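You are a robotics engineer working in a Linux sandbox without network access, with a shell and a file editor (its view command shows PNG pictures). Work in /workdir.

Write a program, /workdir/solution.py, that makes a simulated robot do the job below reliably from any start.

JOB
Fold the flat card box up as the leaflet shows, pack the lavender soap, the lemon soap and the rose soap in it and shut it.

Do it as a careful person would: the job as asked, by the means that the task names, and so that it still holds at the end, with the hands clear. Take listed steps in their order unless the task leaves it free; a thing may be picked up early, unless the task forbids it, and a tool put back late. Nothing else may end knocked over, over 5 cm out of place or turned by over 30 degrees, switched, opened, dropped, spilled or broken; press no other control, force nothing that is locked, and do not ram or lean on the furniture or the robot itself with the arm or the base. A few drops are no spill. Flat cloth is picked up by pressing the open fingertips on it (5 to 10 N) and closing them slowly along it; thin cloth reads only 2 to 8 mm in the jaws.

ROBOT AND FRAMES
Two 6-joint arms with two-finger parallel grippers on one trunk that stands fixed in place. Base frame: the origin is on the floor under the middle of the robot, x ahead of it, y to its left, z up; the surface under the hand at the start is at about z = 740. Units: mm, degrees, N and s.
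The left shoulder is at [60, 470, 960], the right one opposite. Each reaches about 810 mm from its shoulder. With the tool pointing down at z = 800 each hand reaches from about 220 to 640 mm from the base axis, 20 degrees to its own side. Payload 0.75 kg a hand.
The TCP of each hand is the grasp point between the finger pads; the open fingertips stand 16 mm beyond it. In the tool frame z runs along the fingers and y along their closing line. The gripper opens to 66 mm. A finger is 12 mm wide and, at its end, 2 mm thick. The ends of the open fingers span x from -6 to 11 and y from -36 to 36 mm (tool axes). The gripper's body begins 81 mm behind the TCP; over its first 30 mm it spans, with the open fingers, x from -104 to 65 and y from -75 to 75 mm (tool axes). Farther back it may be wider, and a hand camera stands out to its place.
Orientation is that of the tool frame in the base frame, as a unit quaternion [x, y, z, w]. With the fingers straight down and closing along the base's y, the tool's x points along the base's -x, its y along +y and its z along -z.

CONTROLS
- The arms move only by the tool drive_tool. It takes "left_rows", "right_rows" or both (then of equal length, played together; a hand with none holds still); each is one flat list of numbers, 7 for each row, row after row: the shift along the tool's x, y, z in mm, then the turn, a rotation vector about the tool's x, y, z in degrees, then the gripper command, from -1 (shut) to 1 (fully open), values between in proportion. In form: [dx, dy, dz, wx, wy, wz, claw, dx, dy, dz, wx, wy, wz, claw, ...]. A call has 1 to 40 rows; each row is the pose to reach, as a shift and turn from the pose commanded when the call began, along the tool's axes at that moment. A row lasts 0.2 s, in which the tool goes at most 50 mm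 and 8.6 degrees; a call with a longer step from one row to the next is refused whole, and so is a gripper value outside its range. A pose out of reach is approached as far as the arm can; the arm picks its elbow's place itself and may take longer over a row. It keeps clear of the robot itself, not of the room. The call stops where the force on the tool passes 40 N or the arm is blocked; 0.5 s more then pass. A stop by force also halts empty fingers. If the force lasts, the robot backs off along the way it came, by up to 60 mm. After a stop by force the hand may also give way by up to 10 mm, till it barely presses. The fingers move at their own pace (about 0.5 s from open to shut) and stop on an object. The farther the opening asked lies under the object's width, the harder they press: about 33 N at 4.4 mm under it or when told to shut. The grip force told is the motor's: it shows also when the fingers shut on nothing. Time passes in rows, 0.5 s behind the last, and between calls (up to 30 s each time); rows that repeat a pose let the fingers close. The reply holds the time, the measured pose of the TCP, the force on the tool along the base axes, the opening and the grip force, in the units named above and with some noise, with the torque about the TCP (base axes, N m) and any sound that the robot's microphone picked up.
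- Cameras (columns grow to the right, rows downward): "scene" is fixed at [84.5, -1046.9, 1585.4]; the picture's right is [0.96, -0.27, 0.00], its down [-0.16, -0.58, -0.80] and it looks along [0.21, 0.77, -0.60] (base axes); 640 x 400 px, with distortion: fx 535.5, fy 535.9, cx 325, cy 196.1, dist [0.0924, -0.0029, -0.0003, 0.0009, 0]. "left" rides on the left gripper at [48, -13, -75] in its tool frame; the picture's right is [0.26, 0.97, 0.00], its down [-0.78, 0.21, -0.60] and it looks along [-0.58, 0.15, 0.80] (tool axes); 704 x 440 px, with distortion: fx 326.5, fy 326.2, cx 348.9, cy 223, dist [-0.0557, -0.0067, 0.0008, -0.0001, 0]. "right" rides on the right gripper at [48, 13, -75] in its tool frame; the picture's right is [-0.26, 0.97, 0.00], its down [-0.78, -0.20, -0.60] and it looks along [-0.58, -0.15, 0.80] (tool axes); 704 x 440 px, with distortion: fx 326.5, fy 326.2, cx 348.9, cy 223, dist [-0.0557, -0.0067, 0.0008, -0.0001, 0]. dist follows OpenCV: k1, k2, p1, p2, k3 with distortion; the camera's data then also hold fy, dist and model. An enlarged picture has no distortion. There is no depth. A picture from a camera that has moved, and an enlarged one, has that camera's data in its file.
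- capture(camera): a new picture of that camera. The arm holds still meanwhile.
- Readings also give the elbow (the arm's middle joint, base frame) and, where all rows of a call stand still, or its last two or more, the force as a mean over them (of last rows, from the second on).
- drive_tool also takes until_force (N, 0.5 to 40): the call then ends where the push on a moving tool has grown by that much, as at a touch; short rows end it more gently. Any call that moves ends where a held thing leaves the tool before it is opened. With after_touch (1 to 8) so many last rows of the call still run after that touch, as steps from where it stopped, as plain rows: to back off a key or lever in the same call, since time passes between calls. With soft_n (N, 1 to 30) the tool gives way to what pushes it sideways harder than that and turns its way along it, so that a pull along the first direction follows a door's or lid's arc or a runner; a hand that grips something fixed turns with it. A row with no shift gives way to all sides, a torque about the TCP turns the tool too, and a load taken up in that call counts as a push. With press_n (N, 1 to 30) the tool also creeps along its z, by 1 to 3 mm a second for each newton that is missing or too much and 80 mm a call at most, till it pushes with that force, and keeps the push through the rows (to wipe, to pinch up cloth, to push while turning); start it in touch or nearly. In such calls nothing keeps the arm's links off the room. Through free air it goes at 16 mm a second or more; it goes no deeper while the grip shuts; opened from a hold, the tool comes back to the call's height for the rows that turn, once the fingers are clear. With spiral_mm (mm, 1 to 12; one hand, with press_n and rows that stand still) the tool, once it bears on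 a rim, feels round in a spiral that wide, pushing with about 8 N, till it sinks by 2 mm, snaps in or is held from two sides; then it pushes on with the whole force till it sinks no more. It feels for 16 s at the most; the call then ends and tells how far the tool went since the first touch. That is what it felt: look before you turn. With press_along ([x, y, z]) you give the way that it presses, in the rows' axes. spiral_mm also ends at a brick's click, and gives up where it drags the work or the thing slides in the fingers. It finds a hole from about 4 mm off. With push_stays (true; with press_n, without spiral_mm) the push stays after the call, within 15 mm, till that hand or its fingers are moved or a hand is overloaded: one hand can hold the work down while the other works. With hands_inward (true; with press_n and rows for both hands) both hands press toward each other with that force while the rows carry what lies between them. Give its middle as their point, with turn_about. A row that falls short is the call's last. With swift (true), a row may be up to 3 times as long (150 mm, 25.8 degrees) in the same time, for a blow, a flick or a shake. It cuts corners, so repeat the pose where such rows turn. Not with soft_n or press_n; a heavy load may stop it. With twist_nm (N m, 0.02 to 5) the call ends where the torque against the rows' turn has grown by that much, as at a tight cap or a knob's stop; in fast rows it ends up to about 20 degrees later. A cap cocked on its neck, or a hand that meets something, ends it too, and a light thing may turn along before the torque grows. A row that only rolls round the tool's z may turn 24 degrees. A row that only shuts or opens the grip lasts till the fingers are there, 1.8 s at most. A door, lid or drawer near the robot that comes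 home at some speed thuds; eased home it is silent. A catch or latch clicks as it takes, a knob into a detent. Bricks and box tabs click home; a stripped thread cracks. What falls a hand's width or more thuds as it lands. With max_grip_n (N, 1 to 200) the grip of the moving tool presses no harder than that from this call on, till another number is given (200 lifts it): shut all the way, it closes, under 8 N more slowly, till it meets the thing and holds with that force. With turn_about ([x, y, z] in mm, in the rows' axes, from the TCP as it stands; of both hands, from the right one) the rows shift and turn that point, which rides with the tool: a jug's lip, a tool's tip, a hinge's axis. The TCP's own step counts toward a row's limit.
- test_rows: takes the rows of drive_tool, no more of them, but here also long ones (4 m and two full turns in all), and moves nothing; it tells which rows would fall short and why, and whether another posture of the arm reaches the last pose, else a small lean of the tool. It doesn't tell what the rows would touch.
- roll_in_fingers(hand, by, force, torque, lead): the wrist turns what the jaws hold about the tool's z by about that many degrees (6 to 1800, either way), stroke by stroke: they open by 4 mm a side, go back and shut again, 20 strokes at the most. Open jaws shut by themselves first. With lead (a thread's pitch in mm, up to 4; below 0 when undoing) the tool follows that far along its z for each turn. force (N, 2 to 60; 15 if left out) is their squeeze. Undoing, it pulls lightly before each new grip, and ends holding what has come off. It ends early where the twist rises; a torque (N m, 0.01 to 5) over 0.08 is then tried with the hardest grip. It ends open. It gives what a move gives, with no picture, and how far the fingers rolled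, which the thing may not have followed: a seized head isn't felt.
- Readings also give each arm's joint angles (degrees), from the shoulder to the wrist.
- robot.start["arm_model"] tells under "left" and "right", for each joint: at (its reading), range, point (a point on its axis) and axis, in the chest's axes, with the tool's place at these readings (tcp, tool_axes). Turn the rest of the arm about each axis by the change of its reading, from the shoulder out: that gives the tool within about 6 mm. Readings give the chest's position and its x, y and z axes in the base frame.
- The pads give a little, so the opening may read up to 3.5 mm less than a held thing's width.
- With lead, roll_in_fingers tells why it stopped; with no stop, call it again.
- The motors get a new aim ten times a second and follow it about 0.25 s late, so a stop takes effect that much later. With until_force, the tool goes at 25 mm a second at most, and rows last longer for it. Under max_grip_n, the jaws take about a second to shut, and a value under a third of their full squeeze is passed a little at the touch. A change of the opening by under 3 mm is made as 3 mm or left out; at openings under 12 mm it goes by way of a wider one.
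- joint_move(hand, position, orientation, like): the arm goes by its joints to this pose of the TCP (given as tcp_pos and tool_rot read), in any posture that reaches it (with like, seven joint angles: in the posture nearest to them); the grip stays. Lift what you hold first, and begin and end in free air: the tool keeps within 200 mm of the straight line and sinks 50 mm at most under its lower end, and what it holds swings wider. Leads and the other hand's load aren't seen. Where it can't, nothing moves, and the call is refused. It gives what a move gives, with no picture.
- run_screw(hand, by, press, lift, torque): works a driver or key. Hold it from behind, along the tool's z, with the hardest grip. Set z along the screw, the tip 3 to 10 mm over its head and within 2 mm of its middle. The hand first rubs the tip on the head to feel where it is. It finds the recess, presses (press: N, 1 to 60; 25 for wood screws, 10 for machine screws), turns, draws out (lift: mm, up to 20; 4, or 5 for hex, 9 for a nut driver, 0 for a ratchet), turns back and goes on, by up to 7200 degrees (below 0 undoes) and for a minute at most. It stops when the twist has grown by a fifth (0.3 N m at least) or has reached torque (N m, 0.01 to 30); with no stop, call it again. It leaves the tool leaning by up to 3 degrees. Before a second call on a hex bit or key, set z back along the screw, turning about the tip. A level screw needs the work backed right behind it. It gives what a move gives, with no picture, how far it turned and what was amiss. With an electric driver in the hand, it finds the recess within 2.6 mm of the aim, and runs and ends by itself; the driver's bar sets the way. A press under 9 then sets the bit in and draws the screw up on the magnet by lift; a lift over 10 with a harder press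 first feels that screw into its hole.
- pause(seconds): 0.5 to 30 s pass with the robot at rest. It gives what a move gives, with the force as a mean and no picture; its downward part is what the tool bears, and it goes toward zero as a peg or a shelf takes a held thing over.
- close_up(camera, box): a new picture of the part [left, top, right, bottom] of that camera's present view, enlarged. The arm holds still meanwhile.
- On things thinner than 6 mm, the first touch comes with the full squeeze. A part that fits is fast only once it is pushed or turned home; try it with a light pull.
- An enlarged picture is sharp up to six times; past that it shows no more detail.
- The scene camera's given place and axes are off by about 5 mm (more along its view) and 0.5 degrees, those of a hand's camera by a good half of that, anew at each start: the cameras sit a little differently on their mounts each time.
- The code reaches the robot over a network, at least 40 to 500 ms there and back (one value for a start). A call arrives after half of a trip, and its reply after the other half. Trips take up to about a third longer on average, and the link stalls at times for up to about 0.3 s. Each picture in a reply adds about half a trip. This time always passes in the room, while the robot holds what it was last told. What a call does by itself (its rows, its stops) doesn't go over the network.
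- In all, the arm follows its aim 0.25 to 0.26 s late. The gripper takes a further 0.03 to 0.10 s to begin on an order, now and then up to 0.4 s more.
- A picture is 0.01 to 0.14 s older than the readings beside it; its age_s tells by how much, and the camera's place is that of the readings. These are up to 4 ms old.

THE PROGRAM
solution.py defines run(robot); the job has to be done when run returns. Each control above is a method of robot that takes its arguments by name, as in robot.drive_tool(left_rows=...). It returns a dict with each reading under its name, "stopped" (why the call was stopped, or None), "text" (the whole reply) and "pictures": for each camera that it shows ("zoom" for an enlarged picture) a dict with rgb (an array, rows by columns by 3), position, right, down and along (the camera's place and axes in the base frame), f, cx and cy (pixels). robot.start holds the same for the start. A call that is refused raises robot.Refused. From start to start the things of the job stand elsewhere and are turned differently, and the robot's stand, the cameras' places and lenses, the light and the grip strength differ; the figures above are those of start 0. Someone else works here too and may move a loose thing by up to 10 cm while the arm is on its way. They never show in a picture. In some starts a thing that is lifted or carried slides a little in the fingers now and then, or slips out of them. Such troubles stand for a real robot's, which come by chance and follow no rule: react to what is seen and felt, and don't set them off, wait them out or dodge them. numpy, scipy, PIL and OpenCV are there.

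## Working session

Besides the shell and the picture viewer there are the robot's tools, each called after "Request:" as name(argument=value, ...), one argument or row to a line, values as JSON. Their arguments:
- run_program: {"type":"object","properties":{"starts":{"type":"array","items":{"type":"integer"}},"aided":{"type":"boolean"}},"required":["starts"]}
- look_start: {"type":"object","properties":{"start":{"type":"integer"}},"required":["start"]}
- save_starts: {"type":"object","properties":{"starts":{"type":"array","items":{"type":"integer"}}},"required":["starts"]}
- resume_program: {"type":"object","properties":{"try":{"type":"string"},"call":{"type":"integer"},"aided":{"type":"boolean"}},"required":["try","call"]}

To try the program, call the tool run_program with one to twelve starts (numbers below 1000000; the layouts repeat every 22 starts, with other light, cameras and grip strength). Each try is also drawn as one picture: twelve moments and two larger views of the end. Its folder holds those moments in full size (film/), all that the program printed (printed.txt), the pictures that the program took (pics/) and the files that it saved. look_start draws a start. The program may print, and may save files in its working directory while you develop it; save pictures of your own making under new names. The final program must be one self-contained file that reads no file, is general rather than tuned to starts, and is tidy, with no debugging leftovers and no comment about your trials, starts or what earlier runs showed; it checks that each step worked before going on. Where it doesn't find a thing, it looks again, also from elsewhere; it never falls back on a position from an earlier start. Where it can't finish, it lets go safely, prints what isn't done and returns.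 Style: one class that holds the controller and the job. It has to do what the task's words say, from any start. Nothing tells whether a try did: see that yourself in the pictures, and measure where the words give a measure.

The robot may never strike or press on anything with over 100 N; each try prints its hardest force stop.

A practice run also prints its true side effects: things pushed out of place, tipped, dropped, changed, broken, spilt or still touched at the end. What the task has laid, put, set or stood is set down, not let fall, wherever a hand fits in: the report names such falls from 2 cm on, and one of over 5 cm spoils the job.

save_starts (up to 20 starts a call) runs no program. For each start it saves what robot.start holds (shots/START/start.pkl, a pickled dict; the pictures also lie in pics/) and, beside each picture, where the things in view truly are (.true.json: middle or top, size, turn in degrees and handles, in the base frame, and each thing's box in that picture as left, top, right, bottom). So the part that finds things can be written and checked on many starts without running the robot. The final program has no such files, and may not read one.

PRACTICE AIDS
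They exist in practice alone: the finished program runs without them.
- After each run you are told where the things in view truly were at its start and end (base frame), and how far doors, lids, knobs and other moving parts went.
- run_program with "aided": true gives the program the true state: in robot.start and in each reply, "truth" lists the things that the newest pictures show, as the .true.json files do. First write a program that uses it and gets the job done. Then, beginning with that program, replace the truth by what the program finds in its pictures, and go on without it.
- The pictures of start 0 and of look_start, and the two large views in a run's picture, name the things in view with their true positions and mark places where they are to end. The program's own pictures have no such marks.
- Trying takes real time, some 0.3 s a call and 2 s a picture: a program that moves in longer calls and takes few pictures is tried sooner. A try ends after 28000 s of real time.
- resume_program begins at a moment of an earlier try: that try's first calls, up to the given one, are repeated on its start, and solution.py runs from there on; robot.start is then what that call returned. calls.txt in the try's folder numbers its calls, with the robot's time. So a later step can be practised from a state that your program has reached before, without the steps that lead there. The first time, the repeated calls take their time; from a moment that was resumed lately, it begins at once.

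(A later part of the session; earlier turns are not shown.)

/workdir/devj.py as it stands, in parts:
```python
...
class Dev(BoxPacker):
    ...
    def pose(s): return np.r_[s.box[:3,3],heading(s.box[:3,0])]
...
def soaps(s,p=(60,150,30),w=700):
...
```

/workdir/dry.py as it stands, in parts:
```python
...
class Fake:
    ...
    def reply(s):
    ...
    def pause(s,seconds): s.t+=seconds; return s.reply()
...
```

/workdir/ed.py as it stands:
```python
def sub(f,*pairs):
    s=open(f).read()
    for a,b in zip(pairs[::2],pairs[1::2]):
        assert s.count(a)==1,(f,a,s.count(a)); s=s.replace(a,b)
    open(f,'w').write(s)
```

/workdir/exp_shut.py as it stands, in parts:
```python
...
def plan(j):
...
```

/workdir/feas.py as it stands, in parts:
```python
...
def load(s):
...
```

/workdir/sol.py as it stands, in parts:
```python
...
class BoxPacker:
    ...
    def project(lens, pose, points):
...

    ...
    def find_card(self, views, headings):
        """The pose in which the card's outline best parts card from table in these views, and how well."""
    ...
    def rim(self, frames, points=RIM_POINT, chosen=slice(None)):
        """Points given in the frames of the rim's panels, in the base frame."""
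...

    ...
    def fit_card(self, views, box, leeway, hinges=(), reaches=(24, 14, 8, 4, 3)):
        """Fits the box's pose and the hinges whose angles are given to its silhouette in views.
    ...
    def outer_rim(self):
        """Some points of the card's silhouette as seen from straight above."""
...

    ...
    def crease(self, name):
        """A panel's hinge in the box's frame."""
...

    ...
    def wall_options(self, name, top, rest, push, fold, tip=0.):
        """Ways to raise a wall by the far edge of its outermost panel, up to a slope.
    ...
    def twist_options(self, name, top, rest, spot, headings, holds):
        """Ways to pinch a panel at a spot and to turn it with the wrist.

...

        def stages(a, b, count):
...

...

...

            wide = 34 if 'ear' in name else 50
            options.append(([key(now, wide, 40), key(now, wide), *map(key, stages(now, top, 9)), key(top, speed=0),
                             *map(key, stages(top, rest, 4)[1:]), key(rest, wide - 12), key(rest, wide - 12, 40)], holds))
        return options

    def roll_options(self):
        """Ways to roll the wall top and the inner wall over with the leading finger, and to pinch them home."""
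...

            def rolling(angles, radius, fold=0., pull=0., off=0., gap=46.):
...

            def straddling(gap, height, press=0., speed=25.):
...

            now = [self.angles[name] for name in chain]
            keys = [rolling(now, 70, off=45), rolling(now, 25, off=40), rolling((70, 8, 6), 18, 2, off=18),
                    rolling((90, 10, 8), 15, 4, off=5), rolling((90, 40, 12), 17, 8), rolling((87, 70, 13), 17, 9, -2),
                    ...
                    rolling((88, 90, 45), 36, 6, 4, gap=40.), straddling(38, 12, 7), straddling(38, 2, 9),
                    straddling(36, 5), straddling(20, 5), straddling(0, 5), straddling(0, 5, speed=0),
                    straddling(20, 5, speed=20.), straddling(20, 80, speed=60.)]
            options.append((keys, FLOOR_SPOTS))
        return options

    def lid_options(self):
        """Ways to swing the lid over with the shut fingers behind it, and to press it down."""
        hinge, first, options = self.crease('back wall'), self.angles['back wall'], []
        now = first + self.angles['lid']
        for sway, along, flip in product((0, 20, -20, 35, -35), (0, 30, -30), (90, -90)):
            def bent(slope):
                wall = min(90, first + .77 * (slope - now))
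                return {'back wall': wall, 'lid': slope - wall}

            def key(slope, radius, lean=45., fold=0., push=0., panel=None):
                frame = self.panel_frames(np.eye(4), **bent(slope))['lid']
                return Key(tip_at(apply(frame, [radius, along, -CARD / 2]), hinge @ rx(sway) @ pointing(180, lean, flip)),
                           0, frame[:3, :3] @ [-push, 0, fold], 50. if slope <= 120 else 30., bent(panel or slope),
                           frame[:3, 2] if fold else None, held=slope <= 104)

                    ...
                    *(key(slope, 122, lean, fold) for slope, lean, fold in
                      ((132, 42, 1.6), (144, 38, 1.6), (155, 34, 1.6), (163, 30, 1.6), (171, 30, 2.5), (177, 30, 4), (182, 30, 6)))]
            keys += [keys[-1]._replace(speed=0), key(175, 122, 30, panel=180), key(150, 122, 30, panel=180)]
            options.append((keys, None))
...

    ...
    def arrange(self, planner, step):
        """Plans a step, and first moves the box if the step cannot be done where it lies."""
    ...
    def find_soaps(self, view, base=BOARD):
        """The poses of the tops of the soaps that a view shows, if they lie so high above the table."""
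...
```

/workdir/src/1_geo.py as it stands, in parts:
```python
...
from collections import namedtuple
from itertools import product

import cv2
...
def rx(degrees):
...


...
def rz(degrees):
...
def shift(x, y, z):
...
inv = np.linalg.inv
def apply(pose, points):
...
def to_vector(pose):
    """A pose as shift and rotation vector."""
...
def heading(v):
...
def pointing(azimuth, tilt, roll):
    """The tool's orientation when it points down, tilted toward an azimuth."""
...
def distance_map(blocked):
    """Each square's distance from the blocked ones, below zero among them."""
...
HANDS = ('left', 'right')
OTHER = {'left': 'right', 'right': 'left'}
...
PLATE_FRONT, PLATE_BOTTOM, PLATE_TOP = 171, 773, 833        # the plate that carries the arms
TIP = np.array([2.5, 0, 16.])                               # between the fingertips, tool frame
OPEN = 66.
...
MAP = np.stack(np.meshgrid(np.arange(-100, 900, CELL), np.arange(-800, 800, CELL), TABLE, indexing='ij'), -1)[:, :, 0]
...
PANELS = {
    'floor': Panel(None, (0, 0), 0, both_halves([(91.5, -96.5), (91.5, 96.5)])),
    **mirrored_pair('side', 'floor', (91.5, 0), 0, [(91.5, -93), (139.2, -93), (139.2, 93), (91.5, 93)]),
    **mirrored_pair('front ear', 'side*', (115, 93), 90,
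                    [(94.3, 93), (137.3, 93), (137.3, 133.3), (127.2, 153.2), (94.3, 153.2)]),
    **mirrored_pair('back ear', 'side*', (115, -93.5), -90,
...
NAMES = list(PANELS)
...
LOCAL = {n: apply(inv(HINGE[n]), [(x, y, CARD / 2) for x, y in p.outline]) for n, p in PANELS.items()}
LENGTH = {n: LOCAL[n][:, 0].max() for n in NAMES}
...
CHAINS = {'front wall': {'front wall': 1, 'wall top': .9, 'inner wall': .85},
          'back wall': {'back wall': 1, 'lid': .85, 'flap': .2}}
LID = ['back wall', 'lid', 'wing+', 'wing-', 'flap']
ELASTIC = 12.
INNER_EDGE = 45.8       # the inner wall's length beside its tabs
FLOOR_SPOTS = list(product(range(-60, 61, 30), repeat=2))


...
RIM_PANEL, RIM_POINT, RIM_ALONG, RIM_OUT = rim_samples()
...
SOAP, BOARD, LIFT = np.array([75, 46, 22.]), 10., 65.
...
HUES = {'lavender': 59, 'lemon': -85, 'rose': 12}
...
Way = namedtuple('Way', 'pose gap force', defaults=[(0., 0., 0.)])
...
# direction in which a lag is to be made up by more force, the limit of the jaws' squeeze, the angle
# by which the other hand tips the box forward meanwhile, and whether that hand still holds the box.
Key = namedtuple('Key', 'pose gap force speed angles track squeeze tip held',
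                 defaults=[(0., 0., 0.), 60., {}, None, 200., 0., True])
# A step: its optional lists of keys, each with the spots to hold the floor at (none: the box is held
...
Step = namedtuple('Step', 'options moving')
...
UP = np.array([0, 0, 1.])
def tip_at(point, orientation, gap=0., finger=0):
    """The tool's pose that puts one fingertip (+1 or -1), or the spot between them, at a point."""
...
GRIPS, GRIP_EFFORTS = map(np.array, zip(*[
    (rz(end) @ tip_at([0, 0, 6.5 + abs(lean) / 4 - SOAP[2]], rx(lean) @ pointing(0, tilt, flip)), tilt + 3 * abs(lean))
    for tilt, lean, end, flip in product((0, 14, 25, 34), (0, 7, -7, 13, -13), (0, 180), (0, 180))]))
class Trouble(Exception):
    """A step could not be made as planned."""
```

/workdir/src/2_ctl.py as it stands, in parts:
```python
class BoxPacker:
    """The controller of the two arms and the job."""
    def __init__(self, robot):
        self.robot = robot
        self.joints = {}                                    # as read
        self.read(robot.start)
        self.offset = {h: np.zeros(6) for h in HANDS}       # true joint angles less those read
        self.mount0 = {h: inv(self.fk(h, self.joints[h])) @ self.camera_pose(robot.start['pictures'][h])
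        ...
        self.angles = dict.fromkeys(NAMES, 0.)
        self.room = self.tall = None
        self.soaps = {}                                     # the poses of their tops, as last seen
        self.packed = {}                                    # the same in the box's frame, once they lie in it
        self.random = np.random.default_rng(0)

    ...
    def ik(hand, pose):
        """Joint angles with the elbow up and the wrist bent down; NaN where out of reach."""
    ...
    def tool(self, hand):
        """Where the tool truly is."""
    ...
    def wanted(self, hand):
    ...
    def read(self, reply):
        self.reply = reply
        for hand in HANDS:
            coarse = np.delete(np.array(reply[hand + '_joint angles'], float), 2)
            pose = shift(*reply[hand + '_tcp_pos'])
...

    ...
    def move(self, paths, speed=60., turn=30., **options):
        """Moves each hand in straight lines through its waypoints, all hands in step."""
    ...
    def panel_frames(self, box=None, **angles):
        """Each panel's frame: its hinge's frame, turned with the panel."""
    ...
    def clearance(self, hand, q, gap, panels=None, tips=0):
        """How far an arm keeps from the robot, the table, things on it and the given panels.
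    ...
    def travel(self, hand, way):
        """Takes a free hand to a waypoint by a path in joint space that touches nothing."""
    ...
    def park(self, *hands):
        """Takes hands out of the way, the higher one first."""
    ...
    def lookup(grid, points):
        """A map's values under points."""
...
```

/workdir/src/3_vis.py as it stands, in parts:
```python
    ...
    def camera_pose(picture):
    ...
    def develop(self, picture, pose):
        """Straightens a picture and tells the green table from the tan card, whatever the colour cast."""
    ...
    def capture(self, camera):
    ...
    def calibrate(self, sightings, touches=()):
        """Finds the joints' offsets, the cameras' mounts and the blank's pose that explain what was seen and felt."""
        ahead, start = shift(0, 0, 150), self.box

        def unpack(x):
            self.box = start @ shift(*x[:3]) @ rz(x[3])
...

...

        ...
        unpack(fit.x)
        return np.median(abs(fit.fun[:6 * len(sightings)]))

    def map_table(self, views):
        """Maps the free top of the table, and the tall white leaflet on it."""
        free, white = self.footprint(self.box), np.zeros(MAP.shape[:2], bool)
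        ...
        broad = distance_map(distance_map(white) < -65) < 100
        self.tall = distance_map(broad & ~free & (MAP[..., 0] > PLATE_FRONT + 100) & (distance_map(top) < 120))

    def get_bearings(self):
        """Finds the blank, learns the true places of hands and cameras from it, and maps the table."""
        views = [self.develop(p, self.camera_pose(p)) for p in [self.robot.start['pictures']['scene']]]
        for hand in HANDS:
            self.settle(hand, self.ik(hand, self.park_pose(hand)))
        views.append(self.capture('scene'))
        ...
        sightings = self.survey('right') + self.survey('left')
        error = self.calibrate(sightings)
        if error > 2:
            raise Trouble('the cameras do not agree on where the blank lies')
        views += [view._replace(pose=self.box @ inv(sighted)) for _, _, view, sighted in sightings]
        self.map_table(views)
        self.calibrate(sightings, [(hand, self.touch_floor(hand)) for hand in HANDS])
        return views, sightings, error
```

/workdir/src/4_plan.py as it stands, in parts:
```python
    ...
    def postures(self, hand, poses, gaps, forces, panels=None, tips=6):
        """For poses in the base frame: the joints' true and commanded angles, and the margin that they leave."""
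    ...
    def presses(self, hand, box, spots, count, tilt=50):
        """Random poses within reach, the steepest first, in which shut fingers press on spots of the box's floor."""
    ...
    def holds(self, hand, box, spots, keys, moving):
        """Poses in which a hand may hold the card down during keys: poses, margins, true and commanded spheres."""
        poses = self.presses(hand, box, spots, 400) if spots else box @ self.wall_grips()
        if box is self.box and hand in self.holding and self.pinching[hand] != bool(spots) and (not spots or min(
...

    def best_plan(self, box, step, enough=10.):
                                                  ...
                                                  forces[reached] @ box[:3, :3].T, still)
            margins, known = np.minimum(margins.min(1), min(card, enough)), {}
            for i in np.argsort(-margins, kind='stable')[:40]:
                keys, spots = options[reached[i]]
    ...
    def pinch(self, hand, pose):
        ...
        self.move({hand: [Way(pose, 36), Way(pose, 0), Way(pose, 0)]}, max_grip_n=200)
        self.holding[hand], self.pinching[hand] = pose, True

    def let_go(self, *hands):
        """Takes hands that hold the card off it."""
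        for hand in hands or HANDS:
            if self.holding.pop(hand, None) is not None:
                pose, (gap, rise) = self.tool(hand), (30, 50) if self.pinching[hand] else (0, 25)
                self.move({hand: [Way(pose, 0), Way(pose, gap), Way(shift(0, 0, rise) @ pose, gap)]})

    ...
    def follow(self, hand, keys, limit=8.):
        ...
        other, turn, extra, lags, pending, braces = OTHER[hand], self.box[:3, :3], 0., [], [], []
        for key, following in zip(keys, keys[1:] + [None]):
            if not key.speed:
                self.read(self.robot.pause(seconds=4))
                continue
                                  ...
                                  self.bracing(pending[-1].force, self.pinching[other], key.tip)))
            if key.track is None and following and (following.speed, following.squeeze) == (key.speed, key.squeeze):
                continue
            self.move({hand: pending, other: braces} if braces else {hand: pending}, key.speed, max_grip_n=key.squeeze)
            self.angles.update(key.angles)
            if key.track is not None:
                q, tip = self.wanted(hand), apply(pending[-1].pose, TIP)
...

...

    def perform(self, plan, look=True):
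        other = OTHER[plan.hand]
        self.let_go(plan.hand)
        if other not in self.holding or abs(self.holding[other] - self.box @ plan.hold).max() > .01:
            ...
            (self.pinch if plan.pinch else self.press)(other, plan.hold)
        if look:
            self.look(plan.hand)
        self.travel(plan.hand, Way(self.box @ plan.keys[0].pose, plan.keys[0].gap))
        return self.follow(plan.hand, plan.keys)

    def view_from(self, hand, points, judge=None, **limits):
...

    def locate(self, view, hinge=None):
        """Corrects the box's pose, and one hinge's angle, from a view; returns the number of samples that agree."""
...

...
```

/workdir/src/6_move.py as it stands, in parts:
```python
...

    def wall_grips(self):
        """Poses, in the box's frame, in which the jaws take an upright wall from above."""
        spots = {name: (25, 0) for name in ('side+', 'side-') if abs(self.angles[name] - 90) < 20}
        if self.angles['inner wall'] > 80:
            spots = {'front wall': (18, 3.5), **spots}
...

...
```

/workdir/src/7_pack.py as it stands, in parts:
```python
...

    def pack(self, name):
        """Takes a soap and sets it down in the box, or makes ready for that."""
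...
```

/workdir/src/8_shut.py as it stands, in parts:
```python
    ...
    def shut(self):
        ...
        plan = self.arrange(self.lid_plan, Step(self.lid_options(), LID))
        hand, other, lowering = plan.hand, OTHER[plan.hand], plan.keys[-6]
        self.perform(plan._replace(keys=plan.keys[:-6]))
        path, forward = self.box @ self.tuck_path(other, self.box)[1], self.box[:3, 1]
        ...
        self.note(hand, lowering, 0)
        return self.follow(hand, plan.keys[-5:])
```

```bash
cd /workdir; cp -r src src_before_job; python3 - <<'EOF'
from ed import sub
sub('src/1_geo.py',
"LID = ['back wall', 'lid', 'wing+', 'wing-', 'flap']\n",
"""SIDES, WINGS, FRONT = ['side+', 'side-'], ['wing+', 'wing-'], list(CHAINS['front wall'])
EARS = ['front ear+', 'front ear-', 'back ear+', 'back ear-']
LID = ['back wall', 'lid', *WINGS, 'flap']
""",
"INNER_EDGE = 45.8       # the inner wall's length beside its tabs\n",
"INNER_EDGE = 45.8       # the inner wall's length beside its tabs\nSINGLE, DOUBLE = (1, 6), (6.5, 12.5)    # the jaws' opening on one panel and on the rolled front wall\n",
"""# by which the other hand tips the box forward meanwhile, and whether that hand still holds the box.
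Key = namedtuple('Key', 'pose gap force speed angles track squeeze tip held',
                 defaults=[(0., 0., 0.), 60., {}, None, 200., 0., True])""",
"""# by which the other hand tips the box forward meanwhile, whether that hand still holds the box, and
# the range in which the jaws' opening has to lie.
Key = namedtuple('Key', 'pose gap force speed angles track squeeze tip held grip',
                 defaults=[(0., 0., 0.), 60., {}, None, 200., 0., True, None])""")
sub('src/2_ctl.py',
"""        self.joints = {}                                    # as read
""","""        self.joints = {}                                    # as read
        self.clicks = 0                                     # heard so far
""",
"""        self.room = self.tall = None
""","""        self.watched = False                                # whether it was seen since it was last free or worked on
        self.room = self.tall = self.board = None           # maps of the distance from what is on the table
""",
"""        self.reply = reply
""","""        self.reply = reply
        self.clicks += reply.get('heard', '').count('click')
""")
sub('src/3_vis.py',
"""        self.tall = distance_map(broad & ~free & (MAP[..., 0] > PLATE_FRONT + 100) & (distance_map(top) < 120))
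""","""        self.tall = distance_map(broad & ~free & (MAP[..., 0] > PLATE_FRONT + 100) & (distance_map(top) < 120))
        self.soaps = {**self.find_soaps(views[0]), **self.find_soaps(views[1])}
        near = [np.linalg.norm(MAP - pose[:3, 3], axis=-1) < 110 for pose in self.soaps.values()]
        self.board = distance_map(~free & np.any(near, axis=0))
""",
'''"""Maps the free top of the table, and the tall white leaflet on it."""''',
'''"""Maps the free top of the table, the tall white leaflet on it, and the board with the soaps."""''',
"""        views = [self.develop(p, self.camera_pose(p)) for p in [self.robot.start['pictures']['scene']]]
        for hand in HANDS:
""","""        views = [self.capture('scene')]
        for hand in HANDS:
""",
"""        error = self.calibrate(sightings)
        if error > 2:
""","""        errors = self.calibrate(sightings)
        if np.median(errors) > 4 or (errors > 15).sum() > 2 or errors[-2:].min() > 15:
""",
"""        views += [view._replace(pose=self.box @ inv(sighted)) for _, _, view, sighted in sightings]
""","""        sightings = [sighting for sighting, error in zip(sightings, errors) if error <= 15]
        views += [view._replace(pose=self.box @ inv(sighted)) for _, _, view, sighted in sightings]
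""",
"""        return views, sightings, error
""","",
"""        return np.median(abs(fit.fun[:6 * len(sightings)]))
""","""        return abs(fit.fun[:6 * len(sightings)]).reshape(-1, 6).max(1)
""",
'''        """Finds the joints' offsets, the cameras' mounts and the blank's pose that explain what was seen and felt."""
''','''        """Finds the joints' offsets, the cameras' mounts and the blank's pose that explain what was seen and felt.

        Returns how badly each sighting fits."""
''')
sub('src/4_plan.py',
"poses = self.presses(hand, box, spots, 400) if spots else box @ self.wall_grips()",
"poses = self.presses(hand, box, spots, 400) if spots else box @ self.wall_grips(FRONT)",
"""            margins, known = np.minimum(margins.min(1), min(card, enough)), {}
""","""            tips = apply(box @ poses[reached], TIP)
            board = np.maximum(self.lookup(self.board, tips) - gaps[reached] / 2 - 8, tips[..., 2] - box[2, 3] - BOARD)
            margins, known = np.minimum(np.minimum(margins, board).min(1), min(card, enough)), {}
""",
"""        self.holding[hand], self.pinching[hand] = pose, True
""","""        self.holding[hand], self.pinching[hand] = pose, True
        self.check_grip(hand, (SINGLE[0], DOUBLE[1]))

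    def check_grip(self, hand, wanted):
        if not wanted[0] < self.reply[hand + '_opening'] < wanted[1]:
            raise Trouble(f'the {hand} hand does not hold the card as it should')
""",
"""                pose, (gap, rise) = self.tool(hand), (30, 50) if self.pinching[hand] else (0, 25)
""","""                self.watched = False
                pose, (gap, rise) = self.tool(hand), (30, 50) if self.pinching[hand] else (0, 25)
""",
"""        for key, following in zip(keys, keys[1:] + [None]):
""","""        self.watched = False
        for key, following in zip(keys, keys[1:] + [None]):
""",
"pause(seconds=4)","pause(seconds=5)",
"""            if key.track is None and following and (following.speed, following.squeeze) == (key.speed, key.squeeze):
                continue
""","""            if (key.track is None and not key.grip and following
                    and (following.speed, following.squeeze) == (key.speed, key.squeeze)):
                continue
""",
"""            self.angles.update(key.angles)
            if key.track""","""            if key.grip:
                self.check_grip(hand, key.grip)
            self.angles.update(key.angles)
            if key.track""",
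"""    def perform(self, plan, look=True):
        other = OTHER[plan.hand]
""","""    def perform(self, plan):
        \"\"\"Lets one hand hold the card, makes sure of its place, and takes the other through the plan's keys.\"\"\"
        other, planned = OTHER[plan.hand], self.box
""",
"""        if look:
            self.look(plan.hand)
""","""        if not self.watched:
            self.look(plan.hand)
        if np.linalg.norm(to_vector(inv(planned) @ self.box) * [1, 1, 1, 2, 2, 2]) > 14:
            raise Trouble('the box has left its place')
""",
"""            options.append(([key(now, wide, 40), key(now, wide), *map(key, stages(now, top, 9)), key(top, speed=0),
                             *map(key, stages(top, rest, 4)[1:]), key(rest, wide - 12), key(rest, wide - 12, 40)], holds))
""","""            options.append(([key(now, wide, 40), key(now, wide), key(now), key(now)._replace(grip=SINGLE),
                             *map(key, stages(now, top, 9)[1:-1]), key(top)._replace(grip=SINGLE), key(top, speed=0),
                             *map(key, stages(top, rest, 4)[1:]), key(rest, wide - 12), key(rest, wide - 12, 40)], holds))
""",
"rolling(now, 25, off=40)","rolling(now, 36, off=57)",
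"""straddling(0, 5), straddling(0, 5, speed=0),
                    straddling(20, 5, speed=20.), straddling(20, 80, speed=60.)]
            options.append((keys, FLOOR_SPOTS))
        return options
""","""straddling(0, 5), straddling(0, 5, speed=0),
                    straddling(0, 5)._replace(grip=DOUBLE), straddling(20, 5, speed=20.), straddling(20, 80, speed=60.)]
            options.append((keys, FLOOR_SPOTS))
        return options

    def seat_options(self, along):
        \"\"\"Ways to pinch the rolled front wall lightly and to wipe down along it, so that its tabs click home.\"\"\"
        hinge, options = self.crease('front wall'), []
        for sway, flip in product((0, -15, 15, -30, 30), (90, -90)):
            def key(height, gap=0., press=0., squeeze=200., speed=20., grip=None):
                return Key(tip_at(apply(hinge, [-3.5, along, height]), hinge @ rx(sway) @ pointing(180, 0, flip)),
                           gap, -press * UP, speed, squeeze=squeeze, grip=grip)

            options.append(([key(80, 30, speed=60.), key(12, 30, speed=60.), key(12), key(12, grip=DOUBLE),
                             key(12, 0, 0, 10, grip=DOUBLE), key(12, 0, 8, 10, grip=DOUBLE), key(11, 0, 14, 10, grip=DOUBLE),
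                             key(10, 0, 18, 10, grip=DOUBLE), key(10, 0, 0, 10), key(10, 20), key(80, 20, speed=60.)],
                            FLOOR_SPOTS))
        return options
""",
"""                      ((132, 42, 1.6), (144, 38, 1.6), (155, 34, 1.6), (163, 30, 1.6), (171, 30, 2.5), (177, 30, 4), (182, 30, 6)))]
""","""                      ((132, 42, 1.6), (144, 38, 1.6), (155, 34, 1.6), (163, 30, 1.6), (171, 30, 2), (176, 30, 2.2),
                       (179.5, 30, 2.4), (179.5, 30, 2.4)))]
""")
sub('src/8_shut.py',"plan.keys[-6]","plan.keys[-8]","plan.keys[:-6]","plan.keys[:-8]","plan.keys[-5:]","plan.keys[-7:]")
sub('src/6_move.py',
'''    def wall_grips(self):
        """Poses, in the box's frame, in which the jaws take an upright wall from above."""
        spots = {name: (25, 0) for name in ('side+', 'side-') if abs(self.angles[name] - 90) < 20}
''','''    def wall_grips(self, walls=NAMES):
        """Poses, in the box's frame, in which the jaws take an upright wall from above."""
        spots = {name: (25, 0) for name in SIDES if name in walls and abs(self.angles[name] - 90) < 20}
''')
EOF
sed -n '/def lid_options/,$p' src/4_plan.py
```

```text
Traceback (most recent call last):
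  File "<stdin>", line 63, in <module>
  File "/workdir/ed.py", line 4, in sub
    assert s.count(a)==1,(f,a,s.count(a)); s=s.replace(a,b)
           ^^^^^^^^^^^^^
AssertionError: ('src/4_plan.py', '            options.append(([key(now, wide, 40), key(now, wide), *map(key, stages(now, top, 9)), key(top, speed=0),\n                             *map(key, stages(top, rest, 4)[1:]), key(rest, wide - 12), key(rest, wide - 12, 40)], holds))\n', 0)
```

```bash
cd /workdir; python3 - <<'EOF'
from ed import sub
sub('src/4_plan.py',
"poses = self.presses(hand, box, spots, 400) if spots else box @ self.wall_grips()",
"poses = self.presses(hand, box, spots, 400) if spots else box @ self.wall_grips(FRONT)",
"""            margins, known = np.minimum(margins.min(1), min(card, enough)), {}
""","""            tips = apply(box @ poses[reached], TIP)
            board = np.maximum(self.lookup(self.board, tips) - gaps[reached] / 2 - 8, tips[..., 2] - box[2, 3] - BOARD)
            margins, known = np.minimum(np.minimum(margins, board).min(1), min(card, enough)), {}
""",
"""        self.holding[hand], self.pinching[hand] = pose, True
""","""        self.holding[hand], self.pinching[hand] = pose, True
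        self.check_grip(hand, (SINGLE[0], DOUBLE[1]))

    def check_grip(self, hand, wanted):
        if not wanted[0] < self.reply[hand + '_opening'] < wanted[1]:
            raise Trouble(f'the {hand} hand does not hold the card as it should')
""",
"""                pose, (gap, rise) = self.tool(hand), (30, 50) if self.pinching[hand] else (0, 25)
""","""                self.watched = False
                pose, (gap, rise) = self.tool(hand), (30, 50) if self.pinching[hand] else (0, 25)
""",
"""        for key, following in zip(keys, keys[1:] + [None]):
""","""        self.watched = False
        for key, following in zip(keys, keys[1:] + [None]):
""",
"pause(seconds=4)","pause(seconds=5)",
"""            if key.track is None and following and (following.speed, following.squeeze) == (key.speed, key.squeeze):
                continue
""","""            if (key.track is None and not key.grip and following
                    and (following.speed, following.squeeze) == (key.speed, key.squeeze)):
                continue
""",
"""            self.angles.update(key.angles)
            if key.track""","""            if key.grip:
                self.check_grip(hand, key.grip)
            self.angles.update(key.angles)
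            if key.track""",
"""    def perform(self, plan, look=True):
        other = OTHER[plan.hand]
""","""    def perform(self, plan):
        \"\"\"Lets one hand hold the card, makes sure of its place, and takes the other through the plan's keys.\"\"\"
        other, planned = OTHER[plan.hand], self.box
""",
"""        if look:
            self.look(plan.hand)
""","""        if not self.watched:
            self.look(plan.hand)
        if np.linalg.norm(to_vector(inv(planned) @ self.box) * [1, 1, 1, 2, 2, 2]) > 14:
            raise Trouble('the box has left its place')
""")
sub('src/5_fold.py',
"""            options.append(([key(now, wide, 40), key(now, wide), *map(key, stages(now, top, 9)), key(top, speed=0),
                             *map(key, stages(top, rest, 4)[1:]), key(rest, wide - 12), key(rest, wide - 12, 40)], holds))
""","""            options.append(([key(now, wide, 40), key(now, wide), key(now), key(now)._replace(grip=SINGLE),
                             *map(key, stages(now, top, 9)[1:-1]), key(top)._replace(grip=SINGLE), key(top, speed=0),
                             *map(key, stages(top, rest, 4)[1:]), key(rest, wide - 12), key(rest, wide - 12, 40)], holds))
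""",
"rolling(now, 25, off=40)","rolling(now, 36, off=57)",
"""straddling(0, 5), straddling(0, 5, speed=0),
                    straddling(20, 5, speed=20.), straddling(20, 80, speed=60.)]
            options.append((keys, FLOOR_SPOTS))
        return options
""","""straddling(0, 5), straddling(0, 5, speed=0),
                    straddling(0, 5)._replace(grip=DOUBLE), straddling(20, 5, speed=20.), straddling(20, 80, speed=60.)]
            options.append((keys, FLOOR_SPOTS))
        return options

    def seat_options(self, along):
        \"\"\"Ways to pinch the rolled front wall lightly and to wipe down along it, so that its tabs click home.\"\"\"
        hinge, options = self.crease('front wall'), []
        for sway, flip in product((0, -15, 15, -30, 30), (90, -90)):
            def key(height, gap=0., press=0., squeeze=200., speed=20., grip=None):
                return Key(tip_at(apply(hinge, [-3.5, along, height]), hinge @ rx(sway) @ pointing(180, 0, flip)),
                           gap, -press * UP, speed, squeeze=squeeze, grip=grip)

            options.append(([key(80, 30, speed=60.), key(12, 30, speed=60.), key(12), key(12, grip=DOUBLE),
                             key(12, 0, 0, 10, grip=DOUBLE), key(12, 0, 8, 10, grip=DOUBLE), key(11, 0, 14, 10, grip=DOUBLE),
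                             key(10, 0, 18, 10, grip=DOUBLE), key(10, 0, 0, 10), key(10, 20), key(80, 20, speed=60.)],
                            FLOOR_SPOTS))
        return options
""",
"""                      ((132, 42, 1.6), (144, 38, 1.6), (155, 34, 1.6), (163, 30, 1.6), (171, 30, 2.5), (177, 30, 4), (182, 30, 6)))]
""","""                      ((132, 42, 1.6), (144, 38, 1.6), (155, 34, 1.6), (163, 30, 1.6), (171, 30, 2), (176, 30, 2.2),
                       (179.5, 30, 2.4), (179.5, 30, 2.4)))]
""")
sub('src/6_move.py',
'''    def wall_grips(self):
        """Poses, in the box's frame, in which the jaws take an upright wall from above."""
        spots = {name: (25, 0) for name in ('side+', 'side-') if abs(self.angles[name] - 90) < 20}
''','''    def wall_grips(self, walls=NAMES):
        """Poses, in the box's frame, in which the jaws take an upright wall from above."""
        spots = {name: (25, 0) for name in SIDES if name in walls and abs(self.angles[name] - 90) < 20}
''')
EOF
cat src/8_shut.py | sed -n 15,40p; sed -n '/def lid_options/,$p' src/5_fold.py
```

```text
        return plan._replace(margin=min(plan.margin, 2 * self.tuck_path(OTHER[plan.hand], box)[0])) if plan.hand else plan

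    def shut(self):
        """Swings the lid over with one hand, tucks the flap in with the other, and presses the lid home."""
        plan = self.arrange(self.lid_plan, Step(self.lid_options(), LID))
        hand, other, lowering = plan.hand, OTHER[plan.hand], plan.keys[-6]
        self.perform(plan._replace(keys=plan.keys[:-6]))
        path, forward = self.box @ self.tuck_path(other, self.box)[1], self.box[:3, 1]
        self.travel(other, Way(path[0], 0))
        self.move({other: [Way(path[1], 0)]})
        self.note(hand, lowering, 0)
        self.move({other: [Way(path[2], 0, -2 * forward)]}, speed=20)
        self.note(hand, lowering, 0)
        self.move({other: [Way(path[3], 0, -2 * forward)],
                   hand: [Way(self.box @ lowering.pose, 0, self.box[:3, :3] @ lowering.force + forward)]}, speed=15)
        self.note(hand, lowering, 0)
        self.move({other: [Way(pose, 0) for pose in path[4:]]})
        self.note(hand, lowering, 0)
        return self.follow(hand, plan.keys[-5:])
    def lid_options(self):
        """Ways to swing the lid over with the shut fingers behind it, and to press it down."""
        hinge, first, options = self.crease('back wall'), self.angles['back wall'], []
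        now = first + self.angles['lid']
        for sway, along, flip in product((0, 20, -20, 35, -35), (0, 30, -30), (90, -90)):
            def bent(slope):
                wall = min(90, first + .77 * (slope - now))
                return {'back wall': wall, 'lid': slope - wall}

            def key(slope, radius, lean=45., fold=0., push=0., panel=None):
                frame = self.panel_frames(np.eye(4), **bent(slope))['lid']
                return Key(tip_at(apply(frame, [radius, along, -CARD / 2]), hinge @ rx(sway) @ pointing(180, lean, flip)),
                           0, frame[:3, :3] @ [-push, 0, fold], 50. if slope <= 120 else 30., bent(panel or slope),
                           frame[:3, 2] if fold else None, held=slope <= 104)

            under = max(now - 9, 2.5)
            keys = [key(now + 4, 235, panel=now), key(under, 205, panel=now), key(under, 174, panel=now),
                    key(now + 4, 171, push=2), key(now + 16, 170, fold=1, push=2),
                    key(max(now + 24, 48), 168, fold=1.4, push=1.5),
                    *(key(slope, radius, 45, fold, 1) for slope, radius, fold in
                      ((70, 166, 1.5), (88, 158, 2), (104, 145, 2), (120, 130, 2))),
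                    *(key(slope, 122, lean, fold) for slope, lean, fold in
                      ((132, 42, 1.6), (144, 38, 1.6), (155, 34, 1.6), (163, 30, 1.6), (171, 30, 2), (176, 30, 2.2),
                       (179.5, 30, 2.4), (179.5, 30, 2.4)))]
            keys += [keys[-1]._replace(speed=0), key(175, 122, 30, panel=180), key(150, 122, 30, panel=180)]
            options.append((keys, None))
        return options
```

```bash
cd /workdir; python3 - <<'EOF'
from ed import sub
import re
s=open('src/4_plan.py').read()
i=s.index("    def locate(self, view, hinge=None):")
s=s[:i]+'''    def guess_angles(self, view, hinges):
        """The angles of some hinges at which the box covers the most card and the least table in a view."""
        evidence = view.card[::2, ::2].astype(int) - view.table[::2, ::2]

        def merit(angles):
            covered = np.zeros(evidence.shape, np.uint8)
            for name, frame in self.panel_frames(**angles).items():
                corners = self.project(view.lens, view.pose, apply(frame, LOCAL[name]))
                cv2.fillPoly(covered, [np.round(corners * 8).astype(np.int32)], 1, shift=4)
            return evidence[covered > 0].sum() - sum(abs(angles[name] - self.angles[name]) for name in hinges) / 4

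        ranges = [range(-40 * (name in EARS), 105, 4 * len(hinges)) for name in hinges]
        return max((dict(zip(hinges, angles)) for angles in product(*ranges)), key=merit)

    def locate(self, view, hinges=()):
        """Corrects the box's pose and the angles of some hinges from a view; tells whether it shows the box."""
        leeway, expected = [15, 15, .3, .1, .1, 4], {name: self.angles[name] for name in hinges}
        fits = [self.fit_card([view], self.box, leeway, guess, (10, 6, 4, 3))
                for guess in [expected] + [self.guess_angles(view, hinges)] * bool(hinges)]
        likely = max(fits, key=lambda fit: fit[2])[1]
        self.angles.update(likely)
        found = self.find_card([view], heading(self.box[:3, 0]) + np.arange(-30, 31, 3))[0]
        fits += [self.fit_card([view], box, leeway, likely) for box in (self.box, found)]
        box, angles, agreeing = max(fits, key=lambda fit: fit[2])
        self.note_fit(fits)
        if agreeing < 50:
            self.angles.update(expected)
            return False
        self.box = shift(*box[:2, 3], self.box[2, 3]) @ rz(heading(box[:3, 0]))
        self.angles.update(angles)
        return True

    def note_fit(self, fits):
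        pass

    def look(self, hand, *hinges):
        """Looks at the card with a free hand, and measures its place and the angles of some hinges."""
        def telling(eyes):
            """A wall is best seen from within and the shut lid from behind: then the edge stands against the table."""
            local = apply(inv(self.panel_frames()[hinges[-1]]), eyes) - [LENGTH[hinges[-1]], 0, 0]
            best = -140 if hinges[-1] == 'lid' and self.angles['lid'] > 70 else 28
            return -np.maximum(abs(heading(local[:, ::2]) - best) - 14, 0) / 40

        for _ in range(3):
            points = self.outer_rim()
            if hinges:
                own = np.isin(RIM_PANEL, [NAMES.index(name) for name in CHAINS.get(hinges[0], hinges)])
                points = np.vstack([points[::2], *(self.rim(self.panel_frames(**{hinges[0]: angle}))[own][::5]
                                                   for angle in (0, self.angles[hinges[0]]))])
            if self.locate(self.view_from(hand, points, telling if hinges else None), hinges):
                self.watched = OTHER[hand] in self.holding
                return
            self.park(hand)
            box, score = self.find_card([self.capture('scene')], heading(self.box[:3, 0]) + np.arange(-60, 61, 4))
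            if score > .25:
                self.box = box
        raise Trouble('the box is not to be seen')
'''
open('src/4_plan.py','w').write(s)

s=open('src/8_shut.py').read()
i=s.index("    def shut(self):")
s=s[:i]+'''    def swing_lid(self):
        """Swings the lid over with one hand, tucks the flap in with the other, and presses the lid home."""
        plan = self.arrange(self.lid_plan, Step(self.lid_options(), LID))
        hand, other, lowering = plan.hand, OTHER[plan.hand], plan.keys[-7]
        self.perform(plan._replace(keys=plan.keys[:-7]))
        path, forward = self.box @ self.tuck_path(other, self.box)[1], self.box[:3, 1]
        self.travel(other, Way(path[0], 0))
        self.move({other: [Way(path[1], 0)]})
        self.move({other: [Way(path[2], 0, -2 * forward)]}, speed=20)
        self.move({other: [Way(path[3], 0, -2 * forward)],
                   hand: [Way(self.box @ lowering.pose, 0, self.box[:3, :3] @ lowering.force + forward)]}, speed=15)
        self.move({other: [Way(pose, 0) for pose in path[4:]]})
        self.follow(hand, plan.keys[-6:])
        self.park(other)
        return hand
'''
open('src/8_shut.py','w').write(s)

open('src/9_job.py','w').write('''
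    # ------------------------------------------------------------------ the job

    def fold(self, options, moving):
        """Makes one fold in the best of the given ways; returns the hand that made it."""
        plan = self.arrange(self.best_plan, Step(options, moving))
        self.perform(plan)
        return plan.hand

    def expect(self, least, *hinges):
        slope = sum(self.angles[name] for name in hinges)
        if slope < least:
            raise Trouble(f'the {hinges[-1]} has come to only {slope:.0f} degrees')

    def raise_side(self, name):
        """Bends a side far over, so that it springs back to upright; the floor turns its ears outward."""
        ears = [ear for ear in EARS if PANELS[ear].parent == name]
        hand = self.fold(self.wall_options(name, 156, 90, 11, 5.5), [name, *ears])
        self.angles.update(dict.fromkeys(ears, -36.))
        self.look(hand, name)
        self.angles.update(dict.fromkeys(ears, -36. * (self.angles[name] > 75)))
        self.expect(84, name)

    def turn_in_ear(self, name):
        self.fold(self.twist_options(name, {name: 153}, {name: 90}, (33, 7.3), (90, 78, 102), FLOOR_SPOTS),
                  [name, PANELS[name].parent])

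    def raise_front(self):
        hand = self.fold(self.wall_options('front wall', 112, 57, 10, 3.5), FRONT)
        self.angles.update({'front wall': 42., 'wall top': 2., 'inner wall': 0.})
        self.look(hand, 'front wall')
        self.expect(34, 'front wall')
        self.clicks = 0

    def roll_front(self):
        self.fold(self.roll_options(), FRONT + EARS[:2])

    def seat_tabs(self):
        for along in (0, 45, -45):
            self.fold(self.seat_options(along), FRONT + EARS[:2])
            if self.clicks >= 2:
                return
        raise Trouble('the tabs of the inner wall have not clicked home')

    def raise_back(self):
        hand = self.fold(self.wall_options('back wall', 103, 52, 8, 1.3, 8), LID)
        self.angles.update({'back wall': 36., 'lid': 5., 'flap': 1.})
        self.look(hand, 'back wall')
        self.expect(24, 'back wall')

    def fold_wing(self, name):
        hand = self.fold(self.twist_options(name, {name: 160}, {name: 90}, (27, 58), (48, 55, 62), None),
                         [name, 'flap', 'lid'])
        self.look(hand, 'back wall')

    def fold_flap(self):
        """Folds the flap only so far that it stays springy: its friction is what keeps the lid shut."""
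        wall = self.angles['back wall']
        hand = self.fold(self.twist_options('flap', {'flap': 134, 'back wall': wall - 12, 'lid': 0},
                                            {'flap': 76, 'back wall': wall - 6, 'lid': 4},
                                            (22, 0), (0, 20, -20, 35, -35), None), LID)
        self.look(hand, 'back wall')

    def pack_soaps(self):
        """Packs the soaps in their order; one that gives trouble waits till the others are out of its way."""
        for name in [name for name in self.order if name not in self.packed]:
            self.order.append(self.order.pop(self.order.index(name)))
            self.pack(name)

    def shut(self):
        self.look(self.swing_lid(), 'lid')
        self.expect(175, 'back wall', 'lid')

    def withdraw(self):
        """Takes the hands off the work, the one that holds the card last, and parks them."""
        for hand in sorted(HANDS, key=lambda hand: hand in self.holding):
            pose, gap = self.tool(hand), max(self.gap[hand], 30)
            if hand not in self.holding and self.clearance(hand, self.ik(hand, pose), gap, self.panel_frames()) < 20:
                back = max(pose @ shift(0, 0, -45), shift(0, 0, 45) @ pose,
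                           key=lambda pose: self.postures(hand, pose[None], gap, np.zeros(3), tips=0)[2][0] > 0)
                self.move({hand: [Way(pose, gap), Way(back, gap)]})
            self.let_go(hand)
        self.park(*HANDS)

    def attempt(self, step, hinges, tries=6):
        """Does a step, and after trouble begins it anew from a fresh look; tells whether it worked."""
        for again in range(tries):
            try:
                if again:
                    self.withdraw()
                if again and self.room is not None:
                    crease = self.crease(hinges[0]) if hinges else np.eye(4)
                    self.look(self.nearest_hand((self.box @ crease)[:3, 3]), *hinges)
                step()
                return True
            except (Trouble, self.robot.Refused) as trouble:
                print(f'Trouble: {trouble}')
        return False

    def steps(self):
        """The job's steps: what each does, how, and the hinges that have to be measured before it is repeated."""
        return [('find the blank', self.get_bearings, []),
                *((f'raise the {name}', partial(self.raise_side, name), [name]) for name in SIDES),
                *((f'turn in the {name}', partial(self.turn_in_ear, name), [name]) for name in EARS),
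                ('raise the front wall', self.raise_front, FRONT[:1]),
                ('roll the inner wall over', self.roll_front, FRONT),
                ('click its tabs home', self.seat_tabs, []),
                ('raise the back wall', self.raise_back, ['back wall']),
                *((f'fold the {name}', partial(self.fold_wing, name), ['back wall', name]) for name in WINGS),
                ('fold the flap', self.fold_flap, ['back wall', 'flap']),
                ('pack the soaps', self.pack_soaps, []),
                ('shut the lid', self.shut, ['back wall', 'lid'])]

    def do_job(self):
        steps = self.steps()
        while steps and self.attempt(*steps[0][1:]):
            steps.pop(0)
        with suppress(Trouble, self.robot.Refused):
            self.withdraw()
        print('Not done: ' + '; '.join(step[0] for step in steps) if steps else 'The box is folded, packed and shut.')


def run(robot):
    BoxPacker(robot).do_job()
''')
sub('src/1_geo.py',"from itertools import product\n","from contextlib import suppress\nfrom functools import partial\nfrom itertools import product\n")
sub('src/2_ctl.py',"        self.random = np","        self.order = list(HUES)\n        self.random = np")

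s=open('src/7_pack.py').read()
i=s.index("    def pack(self, name):")
s=s[:i]+'''    def set_down(self, hand, pose):
        """Lowers a held soap from above a pose till it bears, and lets go of it."""
        gap = self.gap[hand]
        self.move({hand: [Way(shift(0, 0, 8) @ pose, gap)]})
        self.move({hand: [Way(pose, gap), Way(pose, gap, -4 * UP), Way(pose, gap)]}, speed=15)
        self.move({hand: [Way(pose, SOAP[1] + 8)] * 2 + [Way(shift(0, 0, LIFT) @ pose, SOAP[1] + 8)]})

    def fetch_soap(self, name):
        """Takes a soap to a slot of the box, unless a last look shows that it has been moved."""
        plan, top, gap = self.arrange(self.soap_plan, name), self.soaps[name], SOAP[1] - 10
        hand = plan.hand
        self.park(OTHER[hand])
        self.travel(hand, Way(shift(0, 0, LIFT) @ top @ plan.keys[0], OPEN))
        if not self.see_soap(self.capture(hand), name):
            return
        seen = min((self.soaps[name] @ rz(turn) for turn in (0, 180)), key=lambda pose: abs(pose - top).sum())
        if np.linalg.norm(to_vector(inv(top) @ seen)) > 10:
            return
        take, put = seen @ plan.keys[0], self.box @ plan.hold @ plan.keys[1]
        self.move({hand: [Way(shift(0, 0, 30) @ take, OPEN), Way(take, OPEN)]})
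        self.move({hand: [Way(take, gap)] * 4}, max_grip_n=200)
        if abs(self.reply[hand + '_opening'] - SOAP[1]) > 5:
            self.move({hand: [Way(take, OPEN), Way(shift(0, 0, LIFT) @ take, OPEN)]})
            raise Trouble(f'the {name} soap is not between the fingers')
        del self.soaps[name]
        try:
            self.move({hand: [Way(shift(0, 0, LIFT) @ take, gap)]})
            self.travel(hand, Way(shift(0, 0, LIFT) @ put, gap))
        except Trouble:
            self.travel(hand, Way(shift(0, 0, LIFT) @ take, gap))
            self.set_down(hand, take)
            raise
        if self.reply[hand + '_opening'] < SOAP[1] - 6:
            raise Trouble(f'the {name} soap has slipped out')
        self.set_down(hand, put)
        self.soaps[name] = self.box @ plan.hold

    def pack(self, name):
        """Works a soap toward the box till it is seen lying in it."""
        self.let_go()
        for _ in range(6):
            self.seek_soap(name)
            top = self.soaps[name]
            corners = apply(inv(self.box) @ top, [(x, y, 0) for x, y in product(*zip(-SOAP[:2] / 2, SOAP[:2] / 2))])
            if (abs(corners[:, :2]) < 92).all():
                self.packed[name] = inv(self.box) @ self.soaps.pop(name)
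                return
            steep = max(self.grip_margins(hand, top @ GRIPS[:4], OPEN, self.box, name).max() for hand in HANDS)
            if steep >= 8 or self.soap_plan(self.box, name).margin > 3 or not self.draw_soap(name):
                self.fetch_soap(name)
        raise Trouble(f'the {name} soap does not get into the box')
'''
open('src/7_pack.py','w').write(s)
EOF
./build.sh
ls runs/060_start1/pics | tail -30; ls shots/1; cat shots/1/*scene*true.json 2>/dev/null | head -50
```

```text
540_zoom.json
540_zoom.png
542_zoom.json
542_zoom.png
544_zoom.json
544_zoom.png
546_zoom.json
546_zoom.png
548_zoom.json
548_zoom.png
550_zoom.json
550_zoom.png
552_zoom.json
552_zoom.png
554_zoom.json
554_zoom.png
556_zoom.json
556_zoom.png
558_zoom.json
558_zoom.png
560_zoom.json
560_zoom.png
562_zoom.json
562_zoom.png
564_zoom.json
564_zoom.png
566_zoom.json
566_zoom.png
569_zoom.json
569_zoom.png
pics
start.pkl
```

```bash
cd /workdir; ls shots/1/pics; python3 -c "
import json
for s in (1,4,6):
    t=json.load(open(f'shots/{s}/pics/000_scene.true.json'))
    t=t if isinstance(t,list) else t.get('things',t)
    for x in t:
        if 'now' not in x: print(s,{k:v for k,v in x.items() if k not in('box',)})
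" | cut -c1-220; ls runs/027_start1/pics | head -30
```

```text
000_left.json
000_left.png
000_left.true.json
000_right.json
000_right.png
000_right.true.json
000_scene.json
000_scene.png
000_scene.true.json
1 {'name': 'flat card box', 'centre': [339.0, -127.0, 741.0], 'size': [183.0, 193.0, 3.0], 'yaw': 135.0, 'tilt': 0, 'foot_top_z': [740.0, 743.0]}
1 {'name': 'lavender soap', 'centre': [496.0, 158.0, 761.0], 'size': [75.0, 46.0, 22.0], 'yaw': -131.0, 'tilt': 0, 'foot_top_z': [750.0, 772.0]}
1 {'name': 'flat card box inside', 'top': [338.0, -129.0, 743.0], 'size': [156.0, 156.0], 'yaw': 135.0}
1 {'name': 'lemon soap', 'centre': [553.0, 102.0, 761.0], 'size': [75.0, 46.0, 22.0], 'yaw': -136.0, 'tilt': 0, 'foot_top_z': [750.0, 772.0]}
1 {'name': 'rose soap', 'centre': [610.0, 46.0, 761.0], 'size': [75.0, 46.0, 22.0], 'yaw': -130.0, 'tilt': 0, 'foot_top_z': [750.0, 772.0]}
1 {'name': 'card box leaflet', 'centre': [556.0, -477.0, 873.0], 'size': [420.0, 193.0, 265.0], 'yaw': -126.0, 'tilt': 0, 'foot_top_z': [740.0, 1005.0]}
4 {'name': 'flat card box', 'centre': [330.0, 0.0, 741.0], 'size': [183.0, 193.0, 3.0], 'yaw': -180.0, 'tilt': 0, 'foot_top_z': [740.0, 743.0]}
4 {'name': 'lavender soap', 'centre': [239.0, 316.0, 761.0], 'size': [75.0, 46.0, 22.0], 'yaw': -78.0, 'tilt': 0, 'foot_top_z': [750.0, 772.0]}
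4 {'name': 'flat card box inside', 'top': [330.0, -2.0, 743.0], 'size': [156.0, 156.0], 'yaw': -180.0}
4 {'name': 'lemon soap', 'centre': [318.0, 330.0, 761.0], 'size': [75.0, 46.0, 22.0], 'yaw': -83.0, 'tilt': 0, 'foot_top_z': [750.0, 772.0]}
4 {'name': 'rose soap', 'centre': [397.0, 343.0, 761.0], 'size': [75.0, 46.0, 22.0], 'yaw': -77.0, 'tilt': 0, 'foot_top_z': [750.0, 772.0]}
6 {'name': 'flat card box', 'centre': [268.0, -198.0, 741.0], 'size': [183.0, 193.0, 3.0], 'yaw': 135.0, 'tilt': 0, 'foot_top_z': [740.0, 743.0]}
6 {'name': 'lavender soap', 'centre': [416.0, 95.0, 761.0], 'size': [75.0, 46.0, 22.0], 'yaw': -129.0, 'tilt': 0, 'foot_top_z': [750.0, 772.0]}
6 {'name': 'flat card box inside', 'top': [267.0, -199.0, 743.0], 'size': [156.0, 156.0], 'yaw': 135.0}
6 {'name': 'lemon soap', 'centre': [475.0, 41.0, 761.0], 'size': [75.0, 46.0, 22.0], 'yaw': -134.0, 'tilt': 0, 'foot_top_z': [750.0, 772.0]}
6 {'name': 'rose soap', 'centre': [534.0, -13.0, 761.0], 'size': [75.0, 46.0, 22.0], 'yaw': -128.0, 'tilt': 0, 'foot_top_z': [750.0, 772.0]}
6 {'name': 'soap board', 'centre': [475.0, 41.0, 745.0], 'size': [110.0, 250.0, 10.0], 'yaw': -132.0, 'tilt': 0, 'foot_top_z': [740.0, 750.0]}
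000_left.json
000_left.png
000_right.json
000_right.png
000_scene.json
000_scene.png
003_scene.json
003_scene.png
006_right.json
006_right.png
009_right.json
009_right.png
012_right.json
012_right.png
015_right.json
015_right.png
017_right.json
017_right.png
020_right.json
020_right.png
022_right.json
022_right.png
027_left.json
027_left.png
030_left.json
030_left.png
032_left.json
032_left.png
035_left.json
035_left.png
```

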